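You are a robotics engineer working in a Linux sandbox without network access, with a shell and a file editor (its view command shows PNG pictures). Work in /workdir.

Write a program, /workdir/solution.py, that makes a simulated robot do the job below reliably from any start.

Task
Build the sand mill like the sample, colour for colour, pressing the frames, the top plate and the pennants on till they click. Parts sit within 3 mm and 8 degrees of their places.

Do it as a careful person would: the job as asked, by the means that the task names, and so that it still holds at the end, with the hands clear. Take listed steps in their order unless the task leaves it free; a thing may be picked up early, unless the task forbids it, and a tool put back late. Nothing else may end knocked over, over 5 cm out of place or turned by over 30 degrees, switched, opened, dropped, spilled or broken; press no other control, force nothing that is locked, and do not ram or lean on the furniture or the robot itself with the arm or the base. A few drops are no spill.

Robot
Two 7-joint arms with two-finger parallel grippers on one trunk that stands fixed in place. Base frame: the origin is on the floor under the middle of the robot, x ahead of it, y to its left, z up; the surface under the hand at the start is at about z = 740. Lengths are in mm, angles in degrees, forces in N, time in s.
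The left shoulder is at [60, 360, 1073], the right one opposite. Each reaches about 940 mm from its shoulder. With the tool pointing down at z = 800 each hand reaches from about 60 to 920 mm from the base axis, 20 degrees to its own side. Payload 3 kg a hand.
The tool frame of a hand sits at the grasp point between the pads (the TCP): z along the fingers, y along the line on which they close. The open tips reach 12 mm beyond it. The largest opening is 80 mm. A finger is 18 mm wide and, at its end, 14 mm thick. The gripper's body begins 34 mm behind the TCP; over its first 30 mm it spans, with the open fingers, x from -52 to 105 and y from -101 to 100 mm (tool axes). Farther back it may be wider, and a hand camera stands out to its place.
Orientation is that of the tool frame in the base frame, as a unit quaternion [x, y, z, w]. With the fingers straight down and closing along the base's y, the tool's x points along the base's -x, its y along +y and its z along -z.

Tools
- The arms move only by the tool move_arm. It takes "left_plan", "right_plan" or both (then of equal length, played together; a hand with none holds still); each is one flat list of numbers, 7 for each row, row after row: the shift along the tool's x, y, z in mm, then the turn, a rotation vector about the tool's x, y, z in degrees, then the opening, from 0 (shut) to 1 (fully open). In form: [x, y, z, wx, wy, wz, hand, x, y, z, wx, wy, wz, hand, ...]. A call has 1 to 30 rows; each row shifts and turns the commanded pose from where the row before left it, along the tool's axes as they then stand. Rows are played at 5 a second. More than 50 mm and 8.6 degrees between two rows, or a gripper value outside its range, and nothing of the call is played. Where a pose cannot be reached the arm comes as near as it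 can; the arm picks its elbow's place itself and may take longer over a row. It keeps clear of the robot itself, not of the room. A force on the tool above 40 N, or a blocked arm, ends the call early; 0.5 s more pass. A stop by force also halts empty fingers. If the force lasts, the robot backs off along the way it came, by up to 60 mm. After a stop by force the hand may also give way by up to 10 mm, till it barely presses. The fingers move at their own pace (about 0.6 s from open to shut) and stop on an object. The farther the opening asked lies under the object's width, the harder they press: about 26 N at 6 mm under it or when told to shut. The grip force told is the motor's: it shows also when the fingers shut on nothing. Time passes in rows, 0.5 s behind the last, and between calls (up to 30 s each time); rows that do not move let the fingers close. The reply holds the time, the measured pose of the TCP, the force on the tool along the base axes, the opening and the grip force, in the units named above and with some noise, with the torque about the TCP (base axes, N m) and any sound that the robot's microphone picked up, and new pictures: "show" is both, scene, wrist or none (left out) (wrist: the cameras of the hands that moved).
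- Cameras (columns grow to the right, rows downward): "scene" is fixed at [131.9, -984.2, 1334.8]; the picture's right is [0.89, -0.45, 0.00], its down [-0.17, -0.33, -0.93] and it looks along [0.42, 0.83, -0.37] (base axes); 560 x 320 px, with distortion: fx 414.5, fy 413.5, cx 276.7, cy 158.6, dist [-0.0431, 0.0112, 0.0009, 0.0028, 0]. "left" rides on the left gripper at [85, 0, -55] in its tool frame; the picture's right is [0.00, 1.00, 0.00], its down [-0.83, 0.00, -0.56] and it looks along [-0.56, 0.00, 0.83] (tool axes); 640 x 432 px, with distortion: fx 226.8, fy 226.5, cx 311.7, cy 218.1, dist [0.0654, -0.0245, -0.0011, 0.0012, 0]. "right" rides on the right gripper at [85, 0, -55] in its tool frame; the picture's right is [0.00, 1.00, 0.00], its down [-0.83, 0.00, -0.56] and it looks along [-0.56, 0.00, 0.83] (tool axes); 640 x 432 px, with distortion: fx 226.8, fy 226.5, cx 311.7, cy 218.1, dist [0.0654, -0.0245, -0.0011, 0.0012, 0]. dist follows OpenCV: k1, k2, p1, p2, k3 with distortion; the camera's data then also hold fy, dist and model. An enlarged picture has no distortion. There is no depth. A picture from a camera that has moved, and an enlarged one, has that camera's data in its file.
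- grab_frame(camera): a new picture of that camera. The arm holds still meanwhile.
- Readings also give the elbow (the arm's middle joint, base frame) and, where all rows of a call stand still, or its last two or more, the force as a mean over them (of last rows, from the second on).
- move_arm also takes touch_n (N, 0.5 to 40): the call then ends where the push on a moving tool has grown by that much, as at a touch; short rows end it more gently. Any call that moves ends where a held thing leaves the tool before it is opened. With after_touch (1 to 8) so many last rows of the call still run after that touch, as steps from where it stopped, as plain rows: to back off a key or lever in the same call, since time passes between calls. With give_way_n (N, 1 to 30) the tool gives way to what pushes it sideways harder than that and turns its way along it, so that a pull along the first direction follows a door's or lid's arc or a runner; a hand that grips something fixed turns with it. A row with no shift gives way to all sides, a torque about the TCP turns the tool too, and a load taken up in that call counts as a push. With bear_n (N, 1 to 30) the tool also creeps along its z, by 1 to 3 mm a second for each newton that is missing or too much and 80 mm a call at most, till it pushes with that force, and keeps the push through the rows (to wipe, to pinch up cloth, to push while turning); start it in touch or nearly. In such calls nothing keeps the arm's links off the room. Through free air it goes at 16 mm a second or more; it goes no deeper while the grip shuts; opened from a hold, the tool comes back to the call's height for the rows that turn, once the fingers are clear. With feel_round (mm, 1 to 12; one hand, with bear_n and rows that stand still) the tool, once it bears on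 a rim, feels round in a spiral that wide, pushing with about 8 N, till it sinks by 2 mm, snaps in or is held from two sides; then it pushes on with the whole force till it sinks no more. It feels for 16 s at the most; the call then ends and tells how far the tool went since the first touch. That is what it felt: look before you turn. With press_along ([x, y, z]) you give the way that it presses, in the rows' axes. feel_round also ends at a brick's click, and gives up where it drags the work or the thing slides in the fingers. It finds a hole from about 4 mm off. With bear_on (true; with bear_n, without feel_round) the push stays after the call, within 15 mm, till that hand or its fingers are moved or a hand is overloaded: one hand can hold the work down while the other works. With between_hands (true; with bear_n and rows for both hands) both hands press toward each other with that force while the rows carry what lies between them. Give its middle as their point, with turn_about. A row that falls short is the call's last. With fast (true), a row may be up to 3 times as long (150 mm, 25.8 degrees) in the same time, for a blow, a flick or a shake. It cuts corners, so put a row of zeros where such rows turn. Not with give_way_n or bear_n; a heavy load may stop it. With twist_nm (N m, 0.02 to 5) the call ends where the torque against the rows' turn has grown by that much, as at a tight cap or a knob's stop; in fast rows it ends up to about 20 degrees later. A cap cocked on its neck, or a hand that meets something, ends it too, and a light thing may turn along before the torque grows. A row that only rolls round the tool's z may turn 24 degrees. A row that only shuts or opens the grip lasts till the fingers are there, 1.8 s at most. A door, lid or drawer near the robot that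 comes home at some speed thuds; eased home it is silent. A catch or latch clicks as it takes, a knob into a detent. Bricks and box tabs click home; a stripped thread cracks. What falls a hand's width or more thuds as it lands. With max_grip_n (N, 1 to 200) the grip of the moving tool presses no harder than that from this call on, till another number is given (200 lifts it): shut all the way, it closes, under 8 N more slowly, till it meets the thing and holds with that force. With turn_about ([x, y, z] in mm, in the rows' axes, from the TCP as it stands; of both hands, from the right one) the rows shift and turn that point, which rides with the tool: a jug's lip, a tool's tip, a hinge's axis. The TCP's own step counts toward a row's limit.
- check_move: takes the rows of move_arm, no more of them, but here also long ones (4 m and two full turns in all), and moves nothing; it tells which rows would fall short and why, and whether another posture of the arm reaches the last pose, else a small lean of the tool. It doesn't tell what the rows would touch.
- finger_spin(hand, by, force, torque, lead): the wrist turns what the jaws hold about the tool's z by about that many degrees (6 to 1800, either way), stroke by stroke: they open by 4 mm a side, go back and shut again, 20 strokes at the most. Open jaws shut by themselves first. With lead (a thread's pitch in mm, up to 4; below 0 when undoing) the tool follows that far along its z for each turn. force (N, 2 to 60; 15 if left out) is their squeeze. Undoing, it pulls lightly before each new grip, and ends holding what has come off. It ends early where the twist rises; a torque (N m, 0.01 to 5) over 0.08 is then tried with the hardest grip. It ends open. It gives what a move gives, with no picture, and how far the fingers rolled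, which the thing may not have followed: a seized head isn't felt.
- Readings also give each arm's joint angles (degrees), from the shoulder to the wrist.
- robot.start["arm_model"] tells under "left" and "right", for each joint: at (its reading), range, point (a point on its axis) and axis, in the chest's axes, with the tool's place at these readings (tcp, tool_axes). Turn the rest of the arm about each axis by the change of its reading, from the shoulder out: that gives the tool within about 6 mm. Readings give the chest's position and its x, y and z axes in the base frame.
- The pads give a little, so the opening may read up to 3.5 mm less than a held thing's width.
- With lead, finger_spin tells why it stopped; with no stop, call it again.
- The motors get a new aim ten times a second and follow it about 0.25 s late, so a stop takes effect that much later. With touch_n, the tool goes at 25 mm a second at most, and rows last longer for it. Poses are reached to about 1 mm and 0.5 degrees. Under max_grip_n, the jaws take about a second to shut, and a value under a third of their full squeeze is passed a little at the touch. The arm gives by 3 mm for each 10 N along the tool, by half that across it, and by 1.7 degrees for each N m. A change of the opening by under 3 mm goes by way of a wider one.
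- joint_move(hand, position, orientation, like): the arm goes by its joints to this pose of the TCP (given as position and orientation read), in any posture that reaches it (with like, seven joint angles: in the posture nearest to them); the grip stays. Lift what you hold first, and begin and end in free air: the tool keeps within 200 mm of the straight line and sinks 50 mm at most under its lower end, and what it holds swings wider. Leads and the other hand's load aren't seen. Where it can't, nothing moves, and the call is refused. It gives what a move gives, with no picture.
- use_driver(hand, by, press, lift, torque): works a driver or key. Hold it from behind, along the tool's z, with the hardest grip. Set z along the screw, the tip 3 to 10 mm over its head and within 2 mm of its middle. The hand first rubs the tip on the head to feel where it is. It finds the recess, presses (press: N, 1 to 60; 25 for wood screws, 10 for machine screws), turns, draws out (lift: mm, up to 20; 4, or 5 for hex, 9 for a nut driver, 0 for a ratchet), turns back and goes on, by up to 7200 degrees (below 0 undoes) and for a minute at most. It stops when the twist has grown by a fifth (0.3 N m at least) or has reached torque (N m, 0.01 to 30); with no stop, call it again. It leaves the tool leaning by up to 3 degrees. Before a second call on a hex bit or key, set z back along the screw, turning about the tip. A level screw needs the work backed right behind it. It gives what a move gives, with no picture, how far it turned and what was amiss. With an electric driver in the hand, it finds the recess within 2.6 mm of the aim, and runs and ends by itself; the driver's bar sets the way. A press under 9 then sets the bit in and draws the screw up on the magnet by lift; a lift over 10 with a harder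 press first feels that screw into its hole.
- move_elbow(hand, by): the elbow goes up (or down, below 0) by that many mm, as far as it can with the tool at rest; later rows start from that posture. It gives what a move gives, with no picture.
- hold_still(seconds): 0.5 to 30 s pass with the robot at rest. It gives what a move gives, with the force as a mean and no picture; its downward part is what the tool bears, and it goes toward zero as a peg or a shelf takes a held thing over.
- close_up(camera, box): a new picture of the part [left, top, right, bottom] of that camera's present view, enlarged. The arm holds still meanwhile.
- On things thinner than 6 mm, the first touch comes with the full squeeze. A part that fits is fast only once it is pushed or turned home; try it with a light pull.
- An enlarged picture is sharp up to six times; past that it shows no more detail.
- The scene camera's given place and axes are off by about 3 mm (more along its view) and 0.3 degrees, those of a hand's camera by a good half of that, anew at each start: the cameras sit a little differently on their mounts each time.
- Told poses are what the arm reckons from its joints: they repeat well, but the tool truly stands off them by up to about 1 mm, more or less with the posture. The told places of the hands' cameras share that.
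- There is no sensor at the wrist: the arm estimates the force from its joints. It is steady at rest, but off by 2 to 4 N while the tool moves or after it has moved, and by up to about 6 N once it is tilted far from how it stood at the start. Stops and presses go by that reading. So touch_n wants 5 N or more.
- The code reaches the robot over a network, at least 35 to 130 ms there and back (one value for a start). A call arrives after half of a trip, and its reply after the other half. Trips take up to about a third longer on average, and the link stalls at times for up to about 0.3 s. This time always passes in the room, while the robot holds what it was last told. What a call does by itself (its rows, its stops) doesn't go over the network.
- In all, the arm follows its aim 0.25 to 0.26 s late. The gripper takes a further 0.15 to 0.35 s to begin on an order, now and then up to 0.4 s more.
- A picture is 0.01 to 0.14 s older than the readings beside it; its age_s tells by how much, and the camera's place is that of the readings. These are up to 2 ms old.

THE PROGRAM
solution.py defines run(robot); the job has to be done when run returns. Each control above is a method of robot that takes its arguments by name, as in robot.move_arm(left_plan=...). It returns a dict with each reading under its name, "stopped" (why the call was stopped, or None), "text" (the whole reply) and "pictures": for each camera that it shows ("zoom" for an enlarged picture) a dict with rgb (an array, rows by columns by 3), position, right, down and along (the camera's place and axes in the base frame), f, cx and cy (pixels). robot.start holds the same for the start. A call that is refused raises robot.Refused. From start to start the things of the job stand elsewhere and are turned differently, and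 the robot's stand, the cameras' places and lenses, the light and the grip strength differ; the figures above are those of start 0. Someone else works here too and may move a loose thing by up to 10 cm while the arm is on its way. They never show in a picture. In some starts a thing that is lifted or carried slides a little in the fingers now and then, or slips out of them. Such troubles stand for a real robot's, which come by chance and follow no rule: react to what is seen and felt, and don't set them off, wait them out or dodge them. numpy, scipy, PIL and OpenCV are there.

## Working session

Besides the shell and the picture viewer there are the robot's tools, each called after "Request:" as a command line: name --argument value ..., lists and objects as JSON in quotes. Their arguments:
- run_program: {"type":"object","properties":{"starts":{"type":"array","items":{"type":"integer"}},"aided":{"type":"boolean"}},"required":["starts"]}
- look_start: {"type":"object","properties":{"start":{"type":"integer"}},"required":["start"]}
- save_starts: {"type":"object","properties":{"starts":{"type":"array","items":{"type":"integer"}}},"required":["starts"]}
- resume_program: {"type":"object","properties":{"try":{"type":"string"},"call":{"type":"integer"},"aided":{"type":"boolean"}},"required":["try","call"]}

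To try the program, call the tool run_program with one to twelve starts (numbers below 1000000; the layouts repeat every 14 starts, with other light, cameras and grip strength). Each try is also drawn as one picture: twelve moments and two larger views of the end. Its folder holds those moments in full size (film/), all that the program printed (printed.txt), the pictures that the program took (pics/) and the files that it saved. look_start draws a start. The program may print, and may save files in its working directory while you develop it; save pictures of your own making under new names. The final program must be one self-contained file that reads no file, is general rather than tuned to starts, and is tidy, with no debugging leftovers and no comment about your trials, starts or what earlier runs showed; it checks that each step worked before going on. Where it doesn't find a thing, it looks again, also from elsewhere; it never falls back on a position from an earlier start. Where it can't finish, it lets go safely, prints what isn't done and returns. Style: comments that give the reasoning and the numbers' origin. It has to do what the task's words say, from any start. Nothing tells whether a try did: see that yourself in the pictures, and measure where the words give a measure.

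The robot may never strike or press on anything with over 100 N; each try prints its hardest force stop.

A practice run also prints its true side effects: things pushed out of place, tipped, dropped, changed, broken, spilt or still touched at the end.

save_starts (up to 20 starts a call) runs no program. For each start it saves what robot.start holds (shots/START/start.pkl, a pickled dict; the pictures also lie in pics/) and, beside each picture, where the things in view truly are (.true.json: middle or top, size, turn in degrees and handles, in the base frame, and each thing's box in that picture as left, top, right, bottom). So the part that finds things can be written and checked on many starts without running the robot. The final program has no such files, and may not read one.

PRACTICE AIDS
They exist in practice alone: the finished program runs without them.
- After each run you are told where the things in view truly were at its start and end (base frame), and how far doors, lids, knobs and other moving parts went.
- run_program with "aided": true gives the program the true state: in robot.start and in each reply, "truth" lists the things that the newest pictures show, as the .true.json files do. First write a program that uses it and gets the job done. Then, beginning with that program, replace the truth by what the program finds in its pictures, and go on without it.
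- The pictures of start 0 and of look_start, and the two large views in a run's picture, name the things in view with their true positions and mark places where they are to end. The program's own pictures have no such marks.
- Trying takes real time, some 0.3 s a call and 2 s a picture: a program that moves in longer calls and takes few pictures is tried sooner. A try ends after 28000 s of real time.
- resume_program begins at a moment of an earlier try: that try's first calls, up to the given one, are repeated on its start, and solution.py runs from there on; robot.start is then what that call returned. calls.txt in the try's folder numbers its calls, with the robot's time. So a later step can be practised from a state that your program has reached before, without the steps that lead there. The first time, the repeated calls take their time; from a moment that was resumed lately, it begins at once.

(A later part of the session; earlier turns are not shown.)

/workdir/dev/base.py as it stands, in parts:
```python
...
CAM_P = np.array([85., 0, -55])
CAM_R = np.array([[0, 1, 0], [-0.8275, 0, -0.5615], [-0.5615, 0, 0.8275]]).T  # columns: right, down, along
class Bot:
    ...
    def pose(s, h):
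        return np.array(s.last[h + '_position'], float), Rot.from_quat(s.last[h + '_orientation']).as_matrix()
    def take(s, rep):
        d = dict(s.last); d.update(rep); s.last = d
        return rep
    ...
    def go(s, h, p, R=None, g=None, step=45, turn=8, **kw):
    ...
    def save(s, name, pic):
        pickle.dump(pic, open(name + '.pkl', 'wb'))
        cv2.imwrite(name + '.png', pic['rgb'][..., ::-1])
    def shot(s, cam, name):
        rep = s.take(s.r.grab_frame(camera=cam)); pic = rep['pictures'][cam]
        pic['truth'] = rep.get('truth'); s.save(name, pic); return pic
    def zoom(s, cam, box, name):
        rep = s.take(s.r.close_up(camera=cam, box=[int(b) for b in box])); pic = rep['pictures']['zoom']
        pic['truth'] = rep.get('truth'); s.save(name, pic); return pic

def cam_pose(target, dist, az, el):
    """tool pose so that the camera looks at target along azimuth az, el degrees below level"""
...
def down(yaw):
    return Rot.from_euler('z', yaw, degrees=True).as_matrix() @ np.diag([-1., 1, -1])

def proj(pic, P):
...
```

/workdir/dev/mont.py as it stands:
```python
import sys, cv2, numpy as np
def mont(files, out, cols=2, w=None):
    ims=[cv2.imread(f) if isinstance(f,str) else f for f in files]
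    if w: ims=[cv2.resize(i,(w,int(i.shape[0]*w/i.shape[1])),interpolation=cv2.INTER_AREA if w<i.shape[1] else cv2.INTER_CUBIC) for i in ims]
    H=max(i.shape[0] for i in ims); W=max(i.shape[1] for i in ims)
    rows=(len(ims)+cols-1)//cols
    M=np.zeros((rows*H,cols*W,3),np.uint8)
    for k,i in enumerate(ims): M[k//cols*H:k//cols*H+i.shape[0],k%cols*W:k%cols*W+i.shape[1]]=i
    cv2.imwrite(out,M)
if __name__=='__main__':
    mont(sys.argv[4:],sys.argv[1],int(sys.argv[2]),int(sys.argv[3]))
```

View /workdir/pics/m1.png

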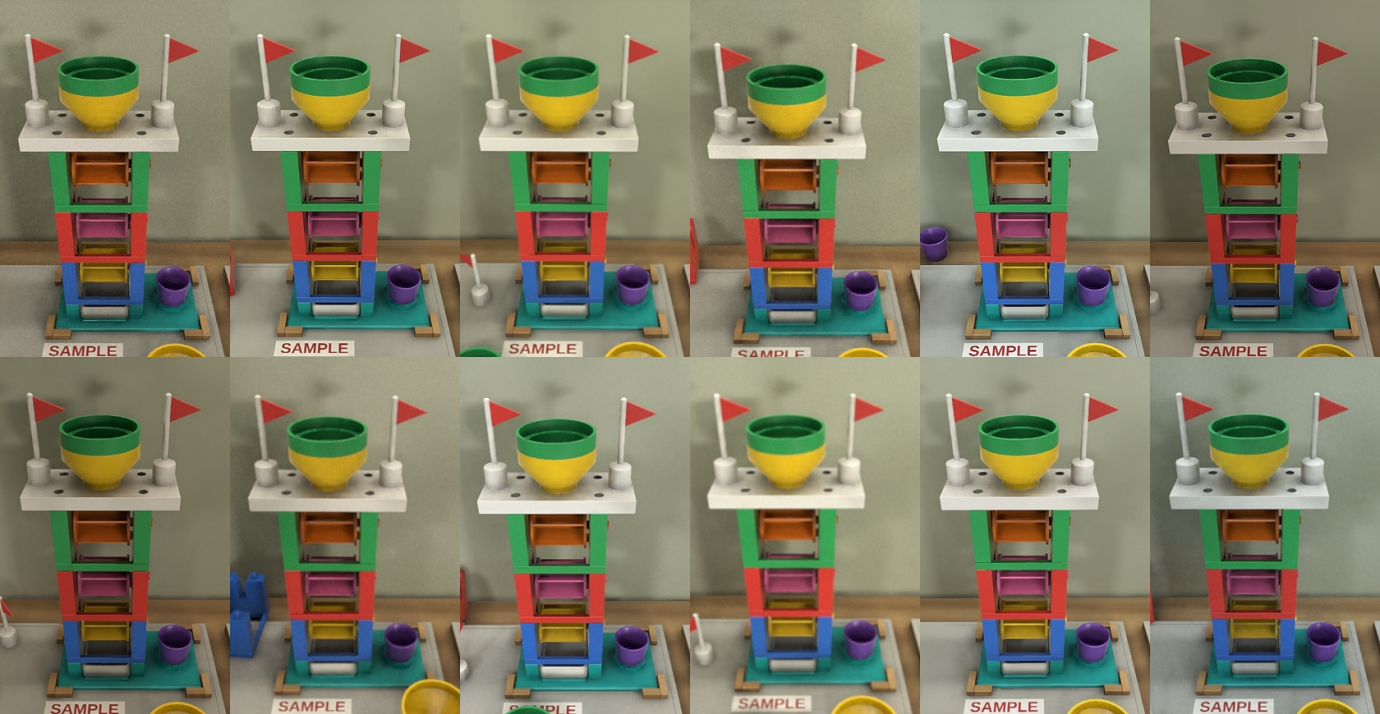

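View /workdir/pics/m2.png

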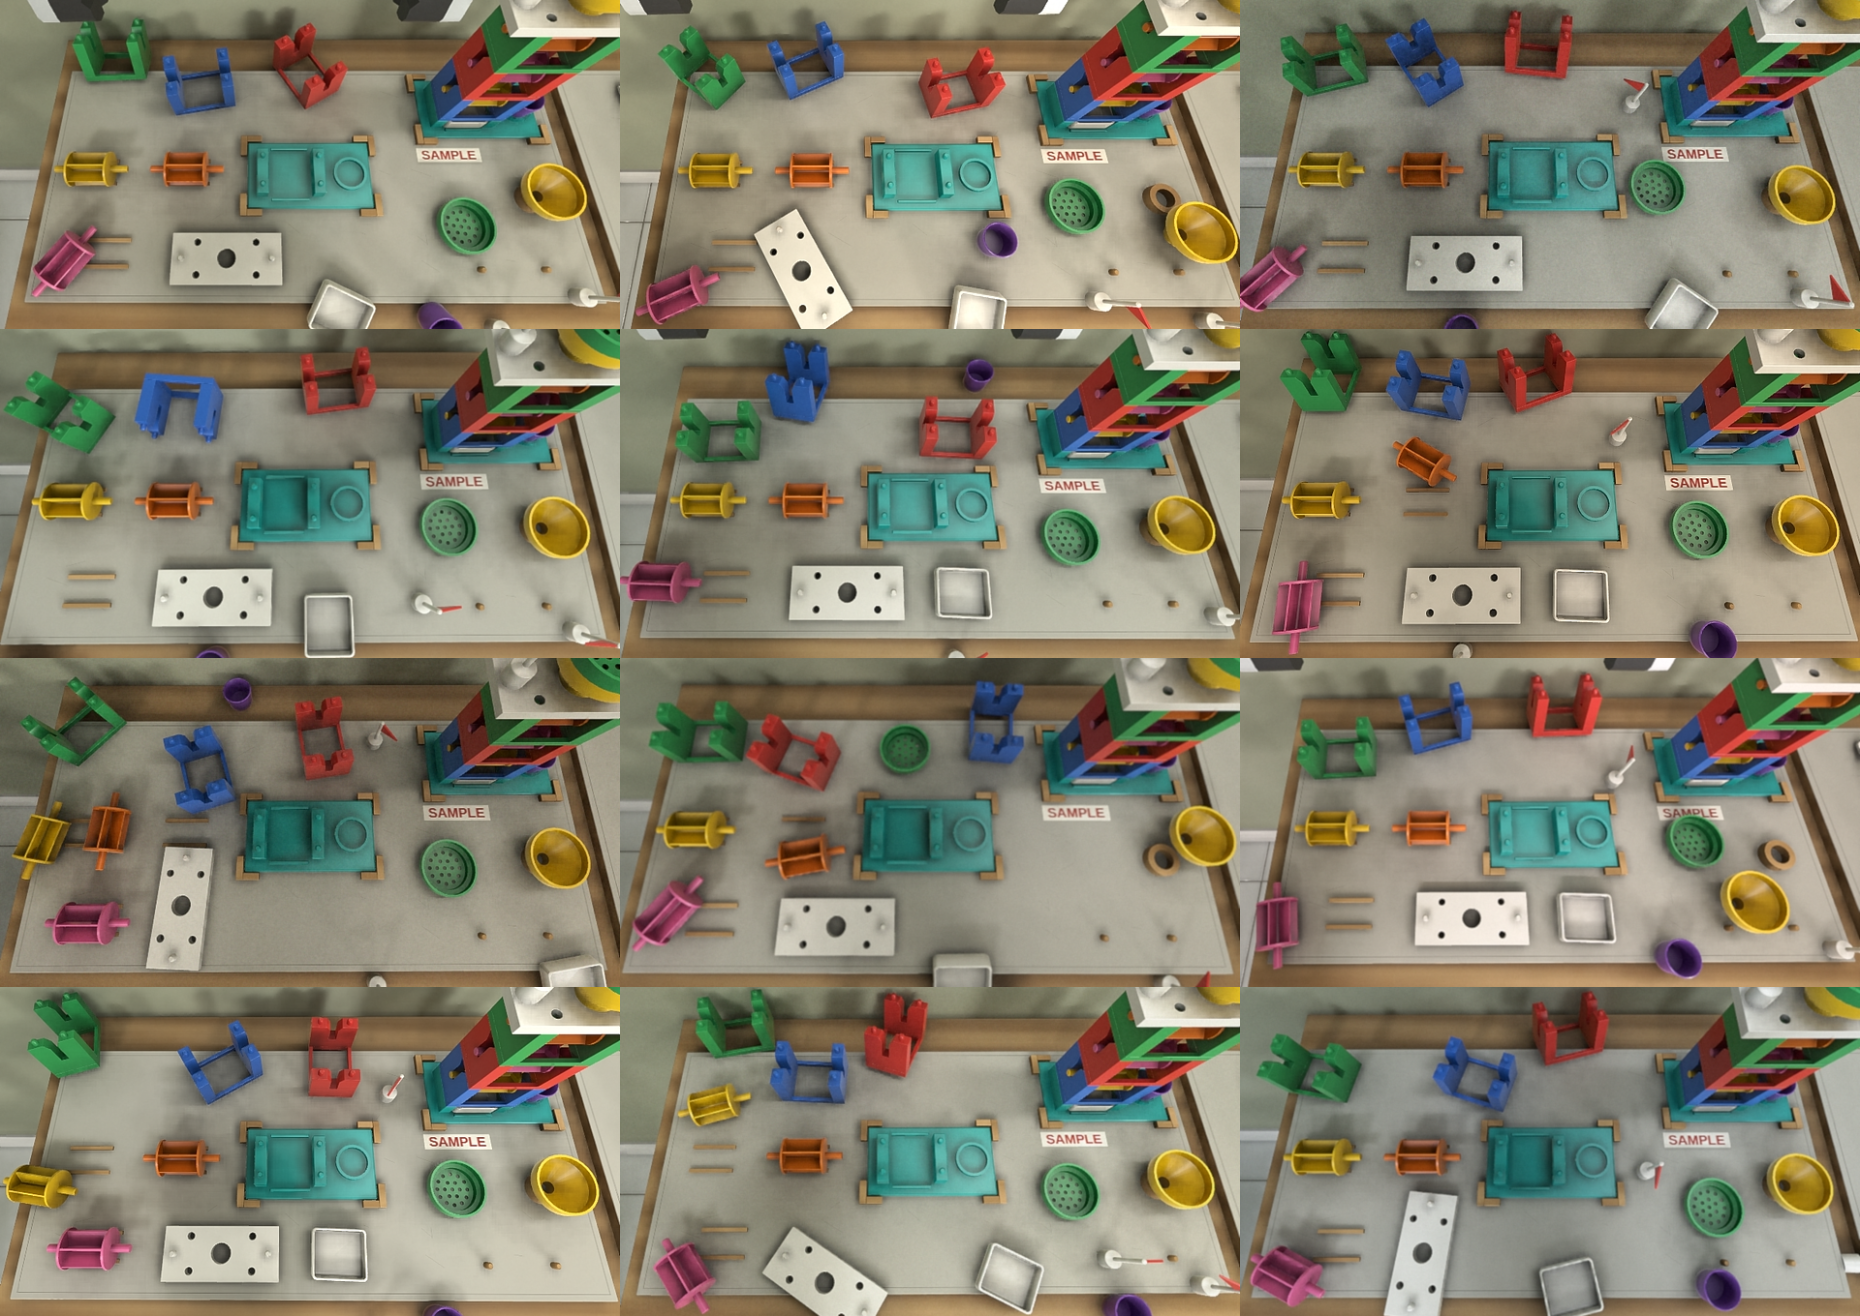

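View /workdir/runs/004_start4/film.png

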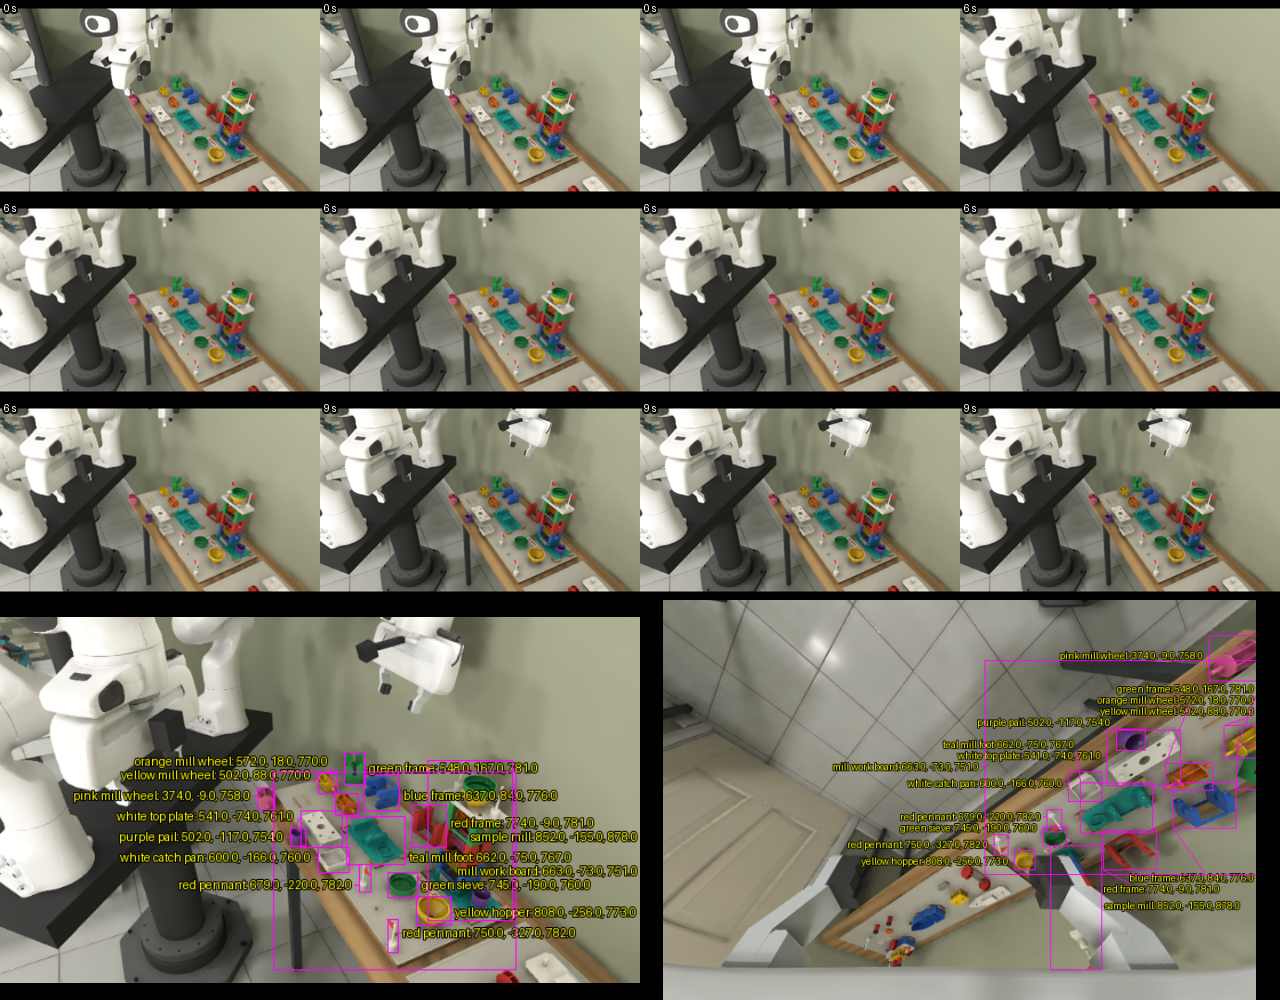

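```bash
cd /workdir
cat > dev/e3.py <<'EOF'
def run(robot):
    b = Bot(robot)
    T = {t['name']: t for t in robot.start['truth']}
    def view(h, name, c, size, az, el, d):
        c = np.array(c, float)
        a, e = np.radians(az), np.radians(el)
        cam = c - d * np.array([np.cos(a) * np.cos(e), np.sin(a) * np.cos(e), -np.sin(e)])
        _, R = cam_pose(c, d, az, min(el, 62) if el > 50 else el + 5)
        p = cam - R @ CAM_P
        b.go(h, p, R)
        rep = b.take(robot.hold_still(seconds=0.5))
        pp, RR = b.pose(h); Rc = RR @ CAM_R
        pic = dict(robot.start['pictures'][h]); pic.update(position=pp + RR @ CAM_P, right=Rc[:, 0], down=Rc[:, 1], along=Rc[:, 2])
        u = proj(pic, c + size / 2 * np.array([[i, j, k] for i in (-1, 0, 1) for j in (-1, 0, 1) for k in (-1, 0, 1) if abs(i) + abs(j) + abs(k) == 1]))
        box = np.clip(np.r_[u.min(0) - 5, u.max(0) + 5], 0, [640, 432, 640, 432])
        b.zoom(h, box, f'{name}_{az}_{el}'.replace(' ', '_'))
    b.go('right', [450, -450, 1100], down(0))
    for name, size, views in [('teal mill foot', 140, [(0, 80, 200), (0, 45, 220), (-50, 50, 220), (-30, 70, 200)]),
                              ('white top plate', 115, [(0, 80, 180), (0, 40, 220), (-60, 45, 220)]),
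                              ('white catch pan', 70, [(0, 85, 170), (0, 40, 220), (-50, 55, 190)]),
                              ('orange mill wheel', 85, [(0, 85, 180), (0, 45, 220), (-55, 45, 220)]),
                              ('green frame', 100, [(0, 70, 200), (0, 45, 220), (-50, 45, 220), (40, 45, 220)]),
                              ('red frame', 100, [(0, 60, 200), (0, 40, 220), (-45, 45, 220)])]:
        for v in views: view('left', name, T[name]['centre'], size, *v)
    b.go('left', [500, 400, 1050], down(0))
    for name, size, views in [('purple pail', 50, [(0, 85, 170), (0, 35, 240), (30, 55, 190)]),
                              ('green sieve', 65, [(0, 65, 190), (0, 35, 240), (30, 50, 200)]),
                              ('yellow hopper', 70, [(0, 60, 190), (0, 25, 260), (20, 45, 220)]),
                              ('red pennant', 75, [(0, 70, 190), (0, 25, 240), (40, 45, 200)])]:
        for v in views: view('right', name, T[name]['centre'], size, *v)
    view('right', 'sampletop', [793, -186, 965], 125, 0, 10, 250)
    view('right', 'sampletop', [793, -186, 965], 125, 40, 25, 250)
    view('right', 'samplemid', [793, -186, 890], 125, 50, 15, 260)
    view('right', 'samplelow', [793, -206, 790], 140, 30, 25, 280)
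    b.go('right', [450, -300, 1050], down(0))
    for g in (1, 0.6, 0.3, 0):
        b.take(robot.move_arm(right_plan=[0, 0, 0, 0, 0, 0, g] * 2)); b.grip['right'] = g
        b.shot('right', f'fing_{g}'); print(g, b.last['right_finger_gap'])
        b.zoom('right', [180, 250, 460, 432], f'fingz_{g}')
    b.go('right', [450, -300, 1050], down(0), 1)
    p, R = cam_pose([500, 150, 1000], 420, 80, 20)
    b.go('right', p, R)
    for yaw in (-10, -100, -190, 80):
        b.go('left', [500, 150, 930], down(yaw)) if yaw != 80 else (b.go('left', [500, 150, 930], down(-55)), b.go('left', [500, 150, 930], down(80)))
        z = b.zoom('right', [200, 140, 440, 320], f'hand_{yaw}')
        z['other'] = b.pose('left'); z['q'] = b.last['left_joint angles']; b.save(f'hand_{yaw}', z)
    print(robot.check_move(left_plan=[-300, 0, 0, 0, 0, 0, 1, 0, 0, 0, 0, 0, -90, 1]))
EOF
cat dev/base.py dev/e3.py > solution.py
```

```text
(no output)
```

Request:
run_program --starts '[2]' --aided true

```text
start 2: the program ran to its end; ended at 145 s after 135 calls; force stops 0; side effects: none; picture: runs/005_start2/film.png
truly, at the start (base frame, mm): white catch pan middle [598.0, -43.0, 760.0], turned 38.0 degrees; purple pail middle [566.0, -142.0, 754.0], turned 21.0 degrees; yellow mill wheel middle [717.0, 208.0, 770.0], turned -90.0 degrees; pink mill wheel middle [634.0, 185.0, 770.0], turned -90.0 degrees; orange mill wheel middle [717.0, 108.0, 770.0], turned -90.0 degrees; yellow hopper middle [690.0, -252.0, 773.0], turned -90.0 degrees; green sieve middle [682.0, -157.0, 760.0], turned -90.0 degrees; blue frame middle [844.0, 108.0, 781.0], turned -150.0 degrees; red frame middle [812.0, 0.0, 781.0], turned -90.0 degrees; green frame middle [790.0, 221.0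, 781.0], turned -30.0 degrees; white top plate middle [630.0, 65.0, 761.0], turned -90.0 degrees; red pennant middle [834.0, -83.0, 782.0], turned -16.0 degrees; red pennant middle [620.0, -255.0, 782.0], turned -90.0 degrees; sample mill middle [793.0, -211.0, 878.0], turned -90.0 degrees; teal mill foot middle [715.0, -21.0, 767.0], turned -90.0 degrees; mill work board middle [718.0, -20.0, 751.0], turned -90.0 degrees
truly, at the end (base frame, mm): white catch pan middle [598.0, -43.0, 760.0], turned 38.0 degrees; purple pail middle [566.0, -142.0, 754.0], turned 21.0 degrees; yellow mill wheel middle [717.0, 208.0, 770.0], turned -90.0 degrees; pink mill wheel middle [634.0, 185.0, 770.0], turned -90.0 degrees; orange mill wheel middle [717.0, 108.0, 770.0], turned -90.0 degrees; yellow hopper middle [690.0, -252.0, 773.0], turned -90.0 degrees; green sieve middle [682.0, -157.0, 760.0], turned -90.0 degrees; blue frame middle [844.0, 108.0, 781.0], turned -150.0 degrees; red frame middle [812.0, 0.0, 781.0], turned -90.0 degrees; green frame middle [790.0, 221.0, 781.0], turned -30.0 degrees; white top plate middle [630.0, 65.0, 761.0], turned -90.0 degrees; red pennant middle [834.0, -83.0, 782.0], turned -16.0 degrees; red pennant middle [620.0, -255.0, 782.0], turned -90.0 degrees; teal mill foot middle [715.0, -21.0, 767.0], turned -90.0 degrees; mill work board middle [718.0, -20.0, 751.0], turned -90.0 degrees
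-0.026]
left_ft_force: [-1.2, -0.3, 1.2]
left_wrist_torque: [0.15, 0.04, 0.1]
left_finger_gap: 80.0
left_gripper_force: 0.0
left_joint angles: [22.2, 73.7, 8.4, 25.5, -6.8, 83.6, 31.5]
left_elbow: [356.9, 225.1, 
1 80.0
0.6 48.0
0.3 24.0
0 0.0
{'stopped': None, 'text': 'every row is in reach', 'every row is in reach': '', 'truth': [{'name': 'white catch pan', 'centre': [598.0, -43.0, 760.0], 'size': [44.0, 50.0, 16.0], 'yaw': 38.0, 'tilt': 0, 'foot_top_z': [752.0, 768.0]}, {'name': 'purple pail', 'centre': [566.0, -142.0, 754.0], 'size': [32.0, 30.0, 28.0], 'yaw': 21.0, 'tilt': 0, 'foot_top_z': [740.0, 768.0]}, {'name': 'yellow mill wheel', 'centre': [717.0, 208.0, 770.0], 'size': [76.0, 36.0, 36.0], 'yaw': -90.0, 'tilt': 2, 'foot_top_z': [751.0, 789.0]}, {'name': 'pink mill wheel', 'centre': [634.0, 185.0, 770.0], 'size': [76.0, 36.0, 36.0], 'yaw': -90.0, 'tilt': 2, 'foot_top_z': [751.0, 789.0]}, {'name': 'orange mill wheel', 'centre': [717.0, 108.0, 770.0], 'size': [76.0, 36.0, 36.0], 'yaw': -90.0, 'tilt': 2, 'foot_top_z': [751.0, 789.0]}, {'name': 'yellow hopper', 'centre': [690.0, -252.0, 773.0], 'size': [54.0, 54.0, 40.0], 'yaw': -90.0, 'tilt': 0, 'foot_top_z': [753.0, 793.0]}, {'name': 'green sieve', 'centre': [682.0, -157.0, 760.0], 'size': [54.0, 54.0, 17.0], 'yaw': -90.0, 'tilt': 0, 'foot_top_z': [752.0, 769.0]}, {'name': 'blue frame', 'centre': [844.0, 108.0, 781.0], 'size': [70.0, 48.0, 58.0], 'yaw': -150.0, 'tilt': 0, 'foot_top_z': [752.0, 810.0]}, {'name': 'red frame', 'centre': [812.0, 0.0, 781.0], 'size': [70.0, 48.0, 58.0], 'yaw': -90.0, 'tilt': 0, 'foot_top_z': [752.0, 810.0]}, {'name': 'green frame', 'centre': [790.0, 221.0, 781.0], 'size': [70.0, 48.0, 58.0], 'yaw': -30.0, 'tilt': 0, 'foot_top_z': [752.0, 810.0]}, {'name': 'white top plate', 'centre':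 [630.0, 65.0, 761.0], 'size': [108.0, 48.0, 18.0], 'yaw': -90.0, 'tilt': 0, 'foot_top_z': [752.0, 770.0]}, {'name': 'red pennant', 'centre': [834.0, -83.0, 782.0], 'size': [30.0, 16.0, 61.0], 'yaw': -16.0, 'tilt': 0, 'foot_top_z': [752.0, 813.0]}, {'name': 'red pennant', 'centre': [620.0, -255.0, 782.0], 'size': [30.0, 16.0, 61.0], 'yaw': -90.0, 'tilt': 0, 'foot_top_z': [752.0, 813.0]}, {'name': 'teal mill foot', 'centre': [715.0, -21.0, 767.0], 'size': [132.0, 72.0, 30.0], 'yaw': -90.0, 'tilt': 0, 'foot_top_z': [752.0, 782.0]}, {'name': 'mill work board', 'centre': [718.0, -20.0, 751.0], 'size': [560.0, 255.0, 23.0], 'yaw': -90.0, 'tilt': 0, 'foot_top_z': [740.0, 763.0]}], 'pictures': {}}
```

```bash
cd /workdir/runs/005_start2; grep -a "^go" printed.txt | cut -c1-120; python3 - <<'EOF'
import sys; sys.path.insert(0,'../../dev')
from mont import mont
import cv2,glob,numpy as np
def L(f,s=400):
    i=cv2.imread(f)[::-1,::-1]; k=s/max(i.shape[:2]); return cv2.resize(i,None,fx=k,fy=k,interpolation=cv2.INTER_AREA)
fs=sorted(glob.glob('purple*.png'))+sorted(glob.glob('green_sieve*.png'))+sorted(glob.glob('yellow_h*.png'))+sorted(glob.glob('red_pen*.png'))
print(fs,[cv2.imread(f).shape for f in fs[:4]])
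mont([L(f) for f in fs],'/workdir/pics/m1.png',4)
fs=sorted(glob.glob('sample*.png'))+sorted(glob.glob('hand*.png'))+['fingz_0.6.png']
mont([L(f,520)[:440] for f in fs],'/workdir/pics/m2.png',3)
EOF
```

```text
go left [758.87907705 -21.         900.15974573] stopped None err 12.511866484981054 time_s: 4.8
go left [792.78747716   0.         893.18554672] stopped None err 27.733930256125202 time_s: 56.2
['purple_pail_0_35.png', 'purple_pail_0_85.png', 'purple_pail_30_55.png', 'green_sieve_0_35.png', 'green_sieve_0_65.png', 'green_sieve_30_50.png', 'yellow_hopper_0_25.png', 'yellow_hopper_0_60.png', 'yellow_hopper_20_45.png', 'red_pennant_0_25.png', 'red_pennant_0_70.png', 'red_pennant_40_45.png'] [(435, 640, 3), (435, 640, 3), (435, 640, 3), (435, 640, 3)]
```

View /workdir/pics/m1.png

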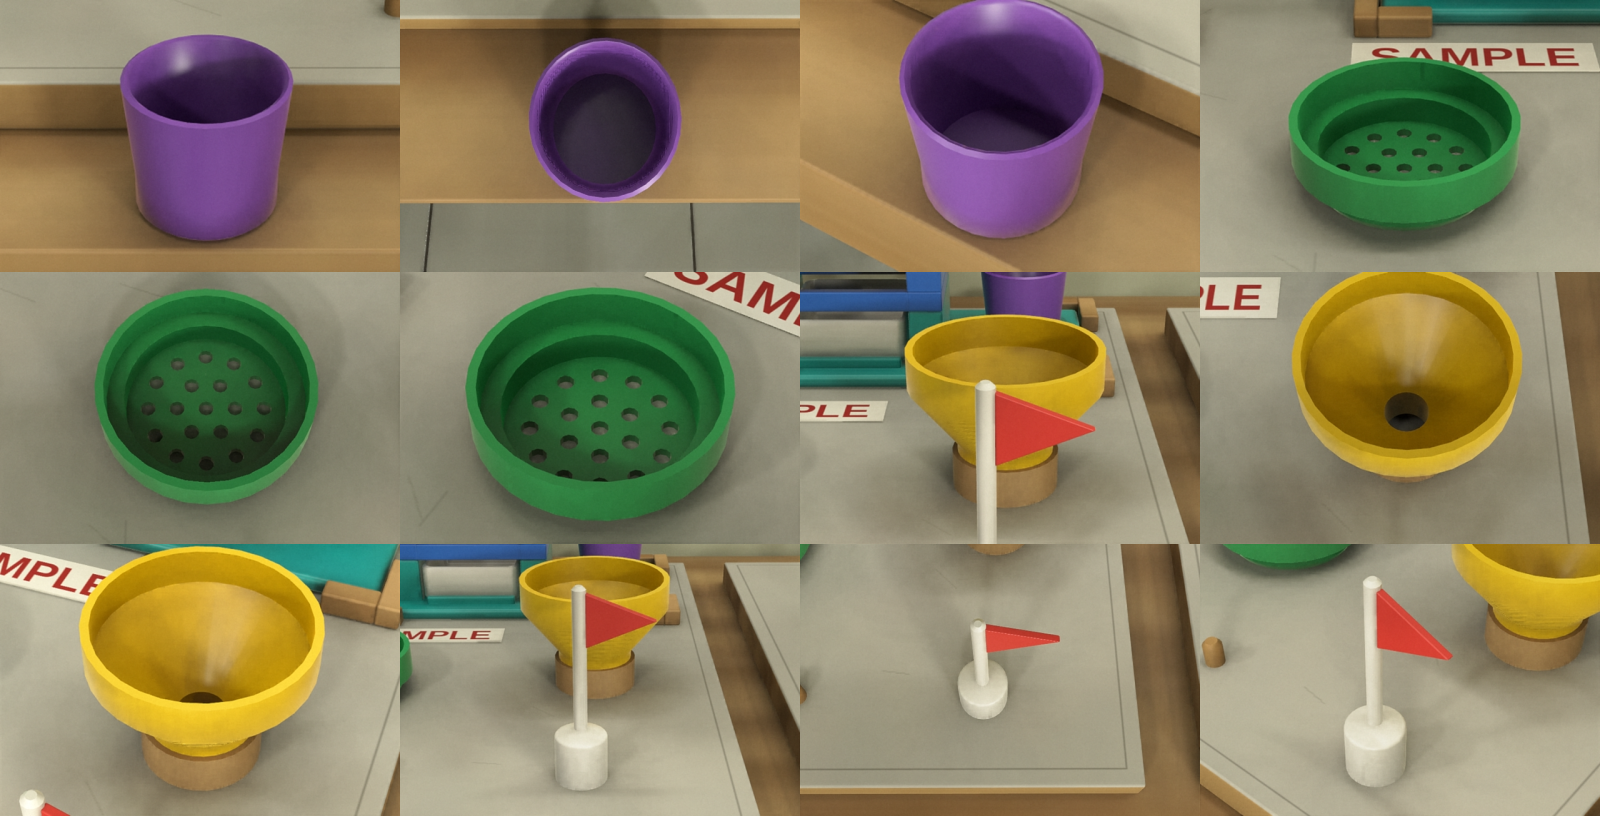

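View /workdir/pics/m2.png

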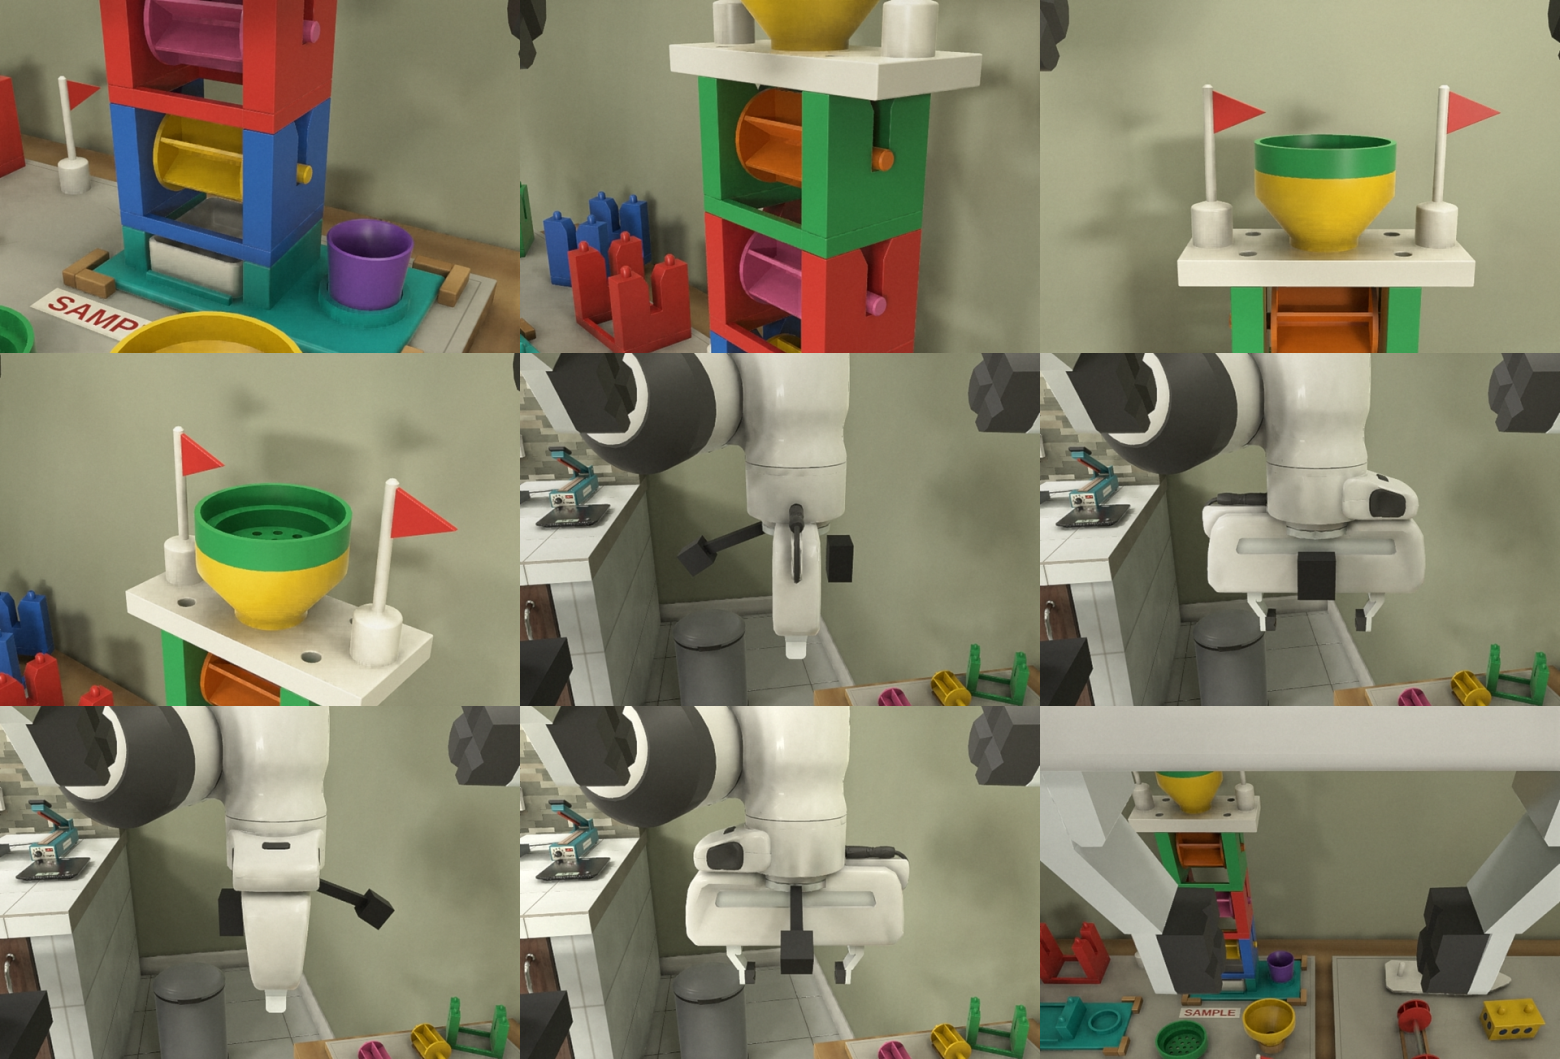

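```bash
cd /workdir; python3 - <<'EOF'
import pickle, numpy as np, cv2, sys
sys.path.insert(0,'dev')
from mont import mont
from scipy.spatial.transform import Rotation as Rot
np.set_printoptions(precision=3,suppress=True,linewidth=170)
ims=[]
for s in range(6):
    st=pickle.load(open(f'shots/{s}/start.pkl','rb'))
    for h in ('left','right'):
        p=st['pictures'][h]; R=Rot.from_quat(st[h+'_orientation']).as_matrix()
        print(s,h,R.T@(p['position']-st[h+'_position']),R.T@p['along'],R.T@p['right'],p['f'],p['fy'],p['cx'],p['cy'],p['dist'][:2],p['rgb'].shape)
for s in range(14):
    st=pickle.load(open(f'shots/{s}/start.pkl','rb')); print(s,st['left_position'],st['right_position'],st['chest position'],st['pictures']['scene']['position'])
a=cv2.imread('runs/005_start2/fingz_0.6.png'); b=cv2.imread('runs/005_start2/fingz_0.png'); c=cv2.imread('runs/005_start2/hand_-100.png'); d=cv2.imread('runs/005_start2/hand_-10.png')
mont([a,b,cv2.resize(c[::-1,::-1][215:360,230:444],(640,435),interpolation=cv2.INTER_CUBIC),cv2.resize(d[::-1,::-1][240:385,230:444],(640,435),interpolation=cv2.INTER_CUBIC)],'pics/m1.png',2)
EOF
```

```text
0 left [ 85.    0.9 -54.7] [-0.562  0.001  0.827] [ 0.     1.    -0.001] 226.8 226.5 311.7 218.1 [ 0.065 -0.025] (432, 640, 3)
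0 right [ 84.509   0.269 -54.431] [-0.563  0.     0.827] [-0.001  1.    -0.001] 226.8 226.5 311.7 218.1 [ 0.065 -0.025] (432, 640, 3)
1 left [ 84.6  -0.7 -55. ] [-0.561  0.001  0.828] [ 0.001  1.    -0.001] 226.8 226.5 311.7 218.1 [ 0.065 -0.025] (432, 640, 3)
1 right [ 85.3  -0.4 -54.6] [-0.561  0.001  0.828] [-0.     1.    -0.001] 226.8 226.5 311.7 218.1 [ 0.065 -0.025] (432, 640, 3)
2 left [ 85.701   0.538 -54.699] [-0.563 -0.001  0.826] [0.    1.    0.002] 226.8 226.5 311.7 218.1 [ 0.065 -0.025] (432, 640, 3)
2 right [ 84.9   0.4 -54.4] [-0.563 -0.001  0.827] [0.001 1.    0.001] 226.8 226.5 311.7 218.1 [ 0.065 -0.025] (432, 640, 3)
3 left [ 84.7  -0.4 -54.9] [-0.563 -0.001  0.827] [-0.     1.     0.001] 226.8 226.5 311.7 218.1 [ 0.065 -0.025] (432, 640, 3)
3 right [ 85.2  -0.5 -54.5] [-0.563 -0.     0.827] [-0.     1.     0.001] 226.8 226.5 311.7 218.1 [ 0.065 -0.025] (432, 640, 3)
4 left [ 84.301   0.431 -54.7  ] [-0.562  0.     0.827] [-0.001  1.    -0.001] 226.8 226.5 311.7 218.1 [ 0.065 -0.025] (432, 640, 3)
4 right [ 84.809  -0.1   -54.43 ] [-0.563 -0.001  0.827] [-0.001  1.     0.001] 226.8 226.5 311.7 218.1 [ 0.065 -0.025] (432, 640, 3)
5 left [ 85.5   1.  -54.6] [-0.562 -0.001  0.827] [-0.002  1.     0.   ] 226.8 226.5 311.7 218.1 [ 0.065 -0.025] (432, 640, 3)
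5 right [ 84.8   0.3 -54.5] [-0.562 -0.001  0.827] [-0.002  1.     0.001] 226.8 226.5 311.7 218.1 [ 0.065 -0.025] (432, 640, 3)
0 [516.8, 276.9, 1070.5] [599.1, -266.9, 1038.0] [-0.0, -0.2, 1073.1] [ 131.9 -984.2 1334.8]
1 [523.1, 110.2, 1062.4] [482.7, -240.4, 1067.1] [-0.1, 0.1, 1072.9] [ 193.6 -692.9 1395.2]
2 [656.8, 219.1, 1032.7] [526.5, -205.7, 1086.8] [0.0, 0.1, 1072.9] [ 287.5  558.1 1414.6]
3 [614.5, 206.9, 991.6] [589.4, -307.6, 1062.6] [0.1, -0.0, 1073.0] [ 230.8  692.4 1188.1]
4 [469.9, 118.3, 1020.6] [509.3, -247.8, 1005.1] [-0.1, 0.1, 1073.0] [ 793.9 -812.6 1378.7]
5 [613.2, 212.0, 1066.5] [550.0, -294.8, 1065.5] [0.1, 0.2, 1073.0] [ -34.3 -711.8 1609.5]
6 [525.8, 346.8, 1023.5] [622.1, -226.7, 996.6] [0.0, -0.0, 1073.0] [ 257.3 -645.7 1149.8]
7 [468.2, 127.0, 1090.7] [539.9, -299.3, 1054.1] [-0.1, -0.2, 1073.0] [ 839.1 -778.3 1432.5]
8 [507.8, 378.1, 1082.4] [479.1, -77.0, 992.3] [-0.1, 0.2, 1073.0] [ 289.1   93.  1699.5]
9 [542.6, 148.3, 1082.3] [534.7, -284.3, 1097.6] [-0.1, 0.0, 1072.8] [ 352.7 -750.8 1363.7]
10 [555.8, 283.6, 1074.0] [516.9, -219.0, 1091.1] [-0.1, -0.1, 1073.2] [ 245.1  768.6 1165.6]
11 [593.0, 204.6, 989.4] [496.5, -259.0, 1008.8] [0.0, -0.0, 1073.1] [ 281.3  677.7 1250.4]
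12 [490.9, 356.4, 1045.2] [639.0, -201.0, 1061.1] [0.1, -0.0, 1073.2] [ 361.    28.3 1744.2]
13 [539.3, 212.3, 1063.3] [535.2, -215.0, 996.5] [-0.2, -0.0, 1072.9] [ 162.8  471.6 1323.1]
```

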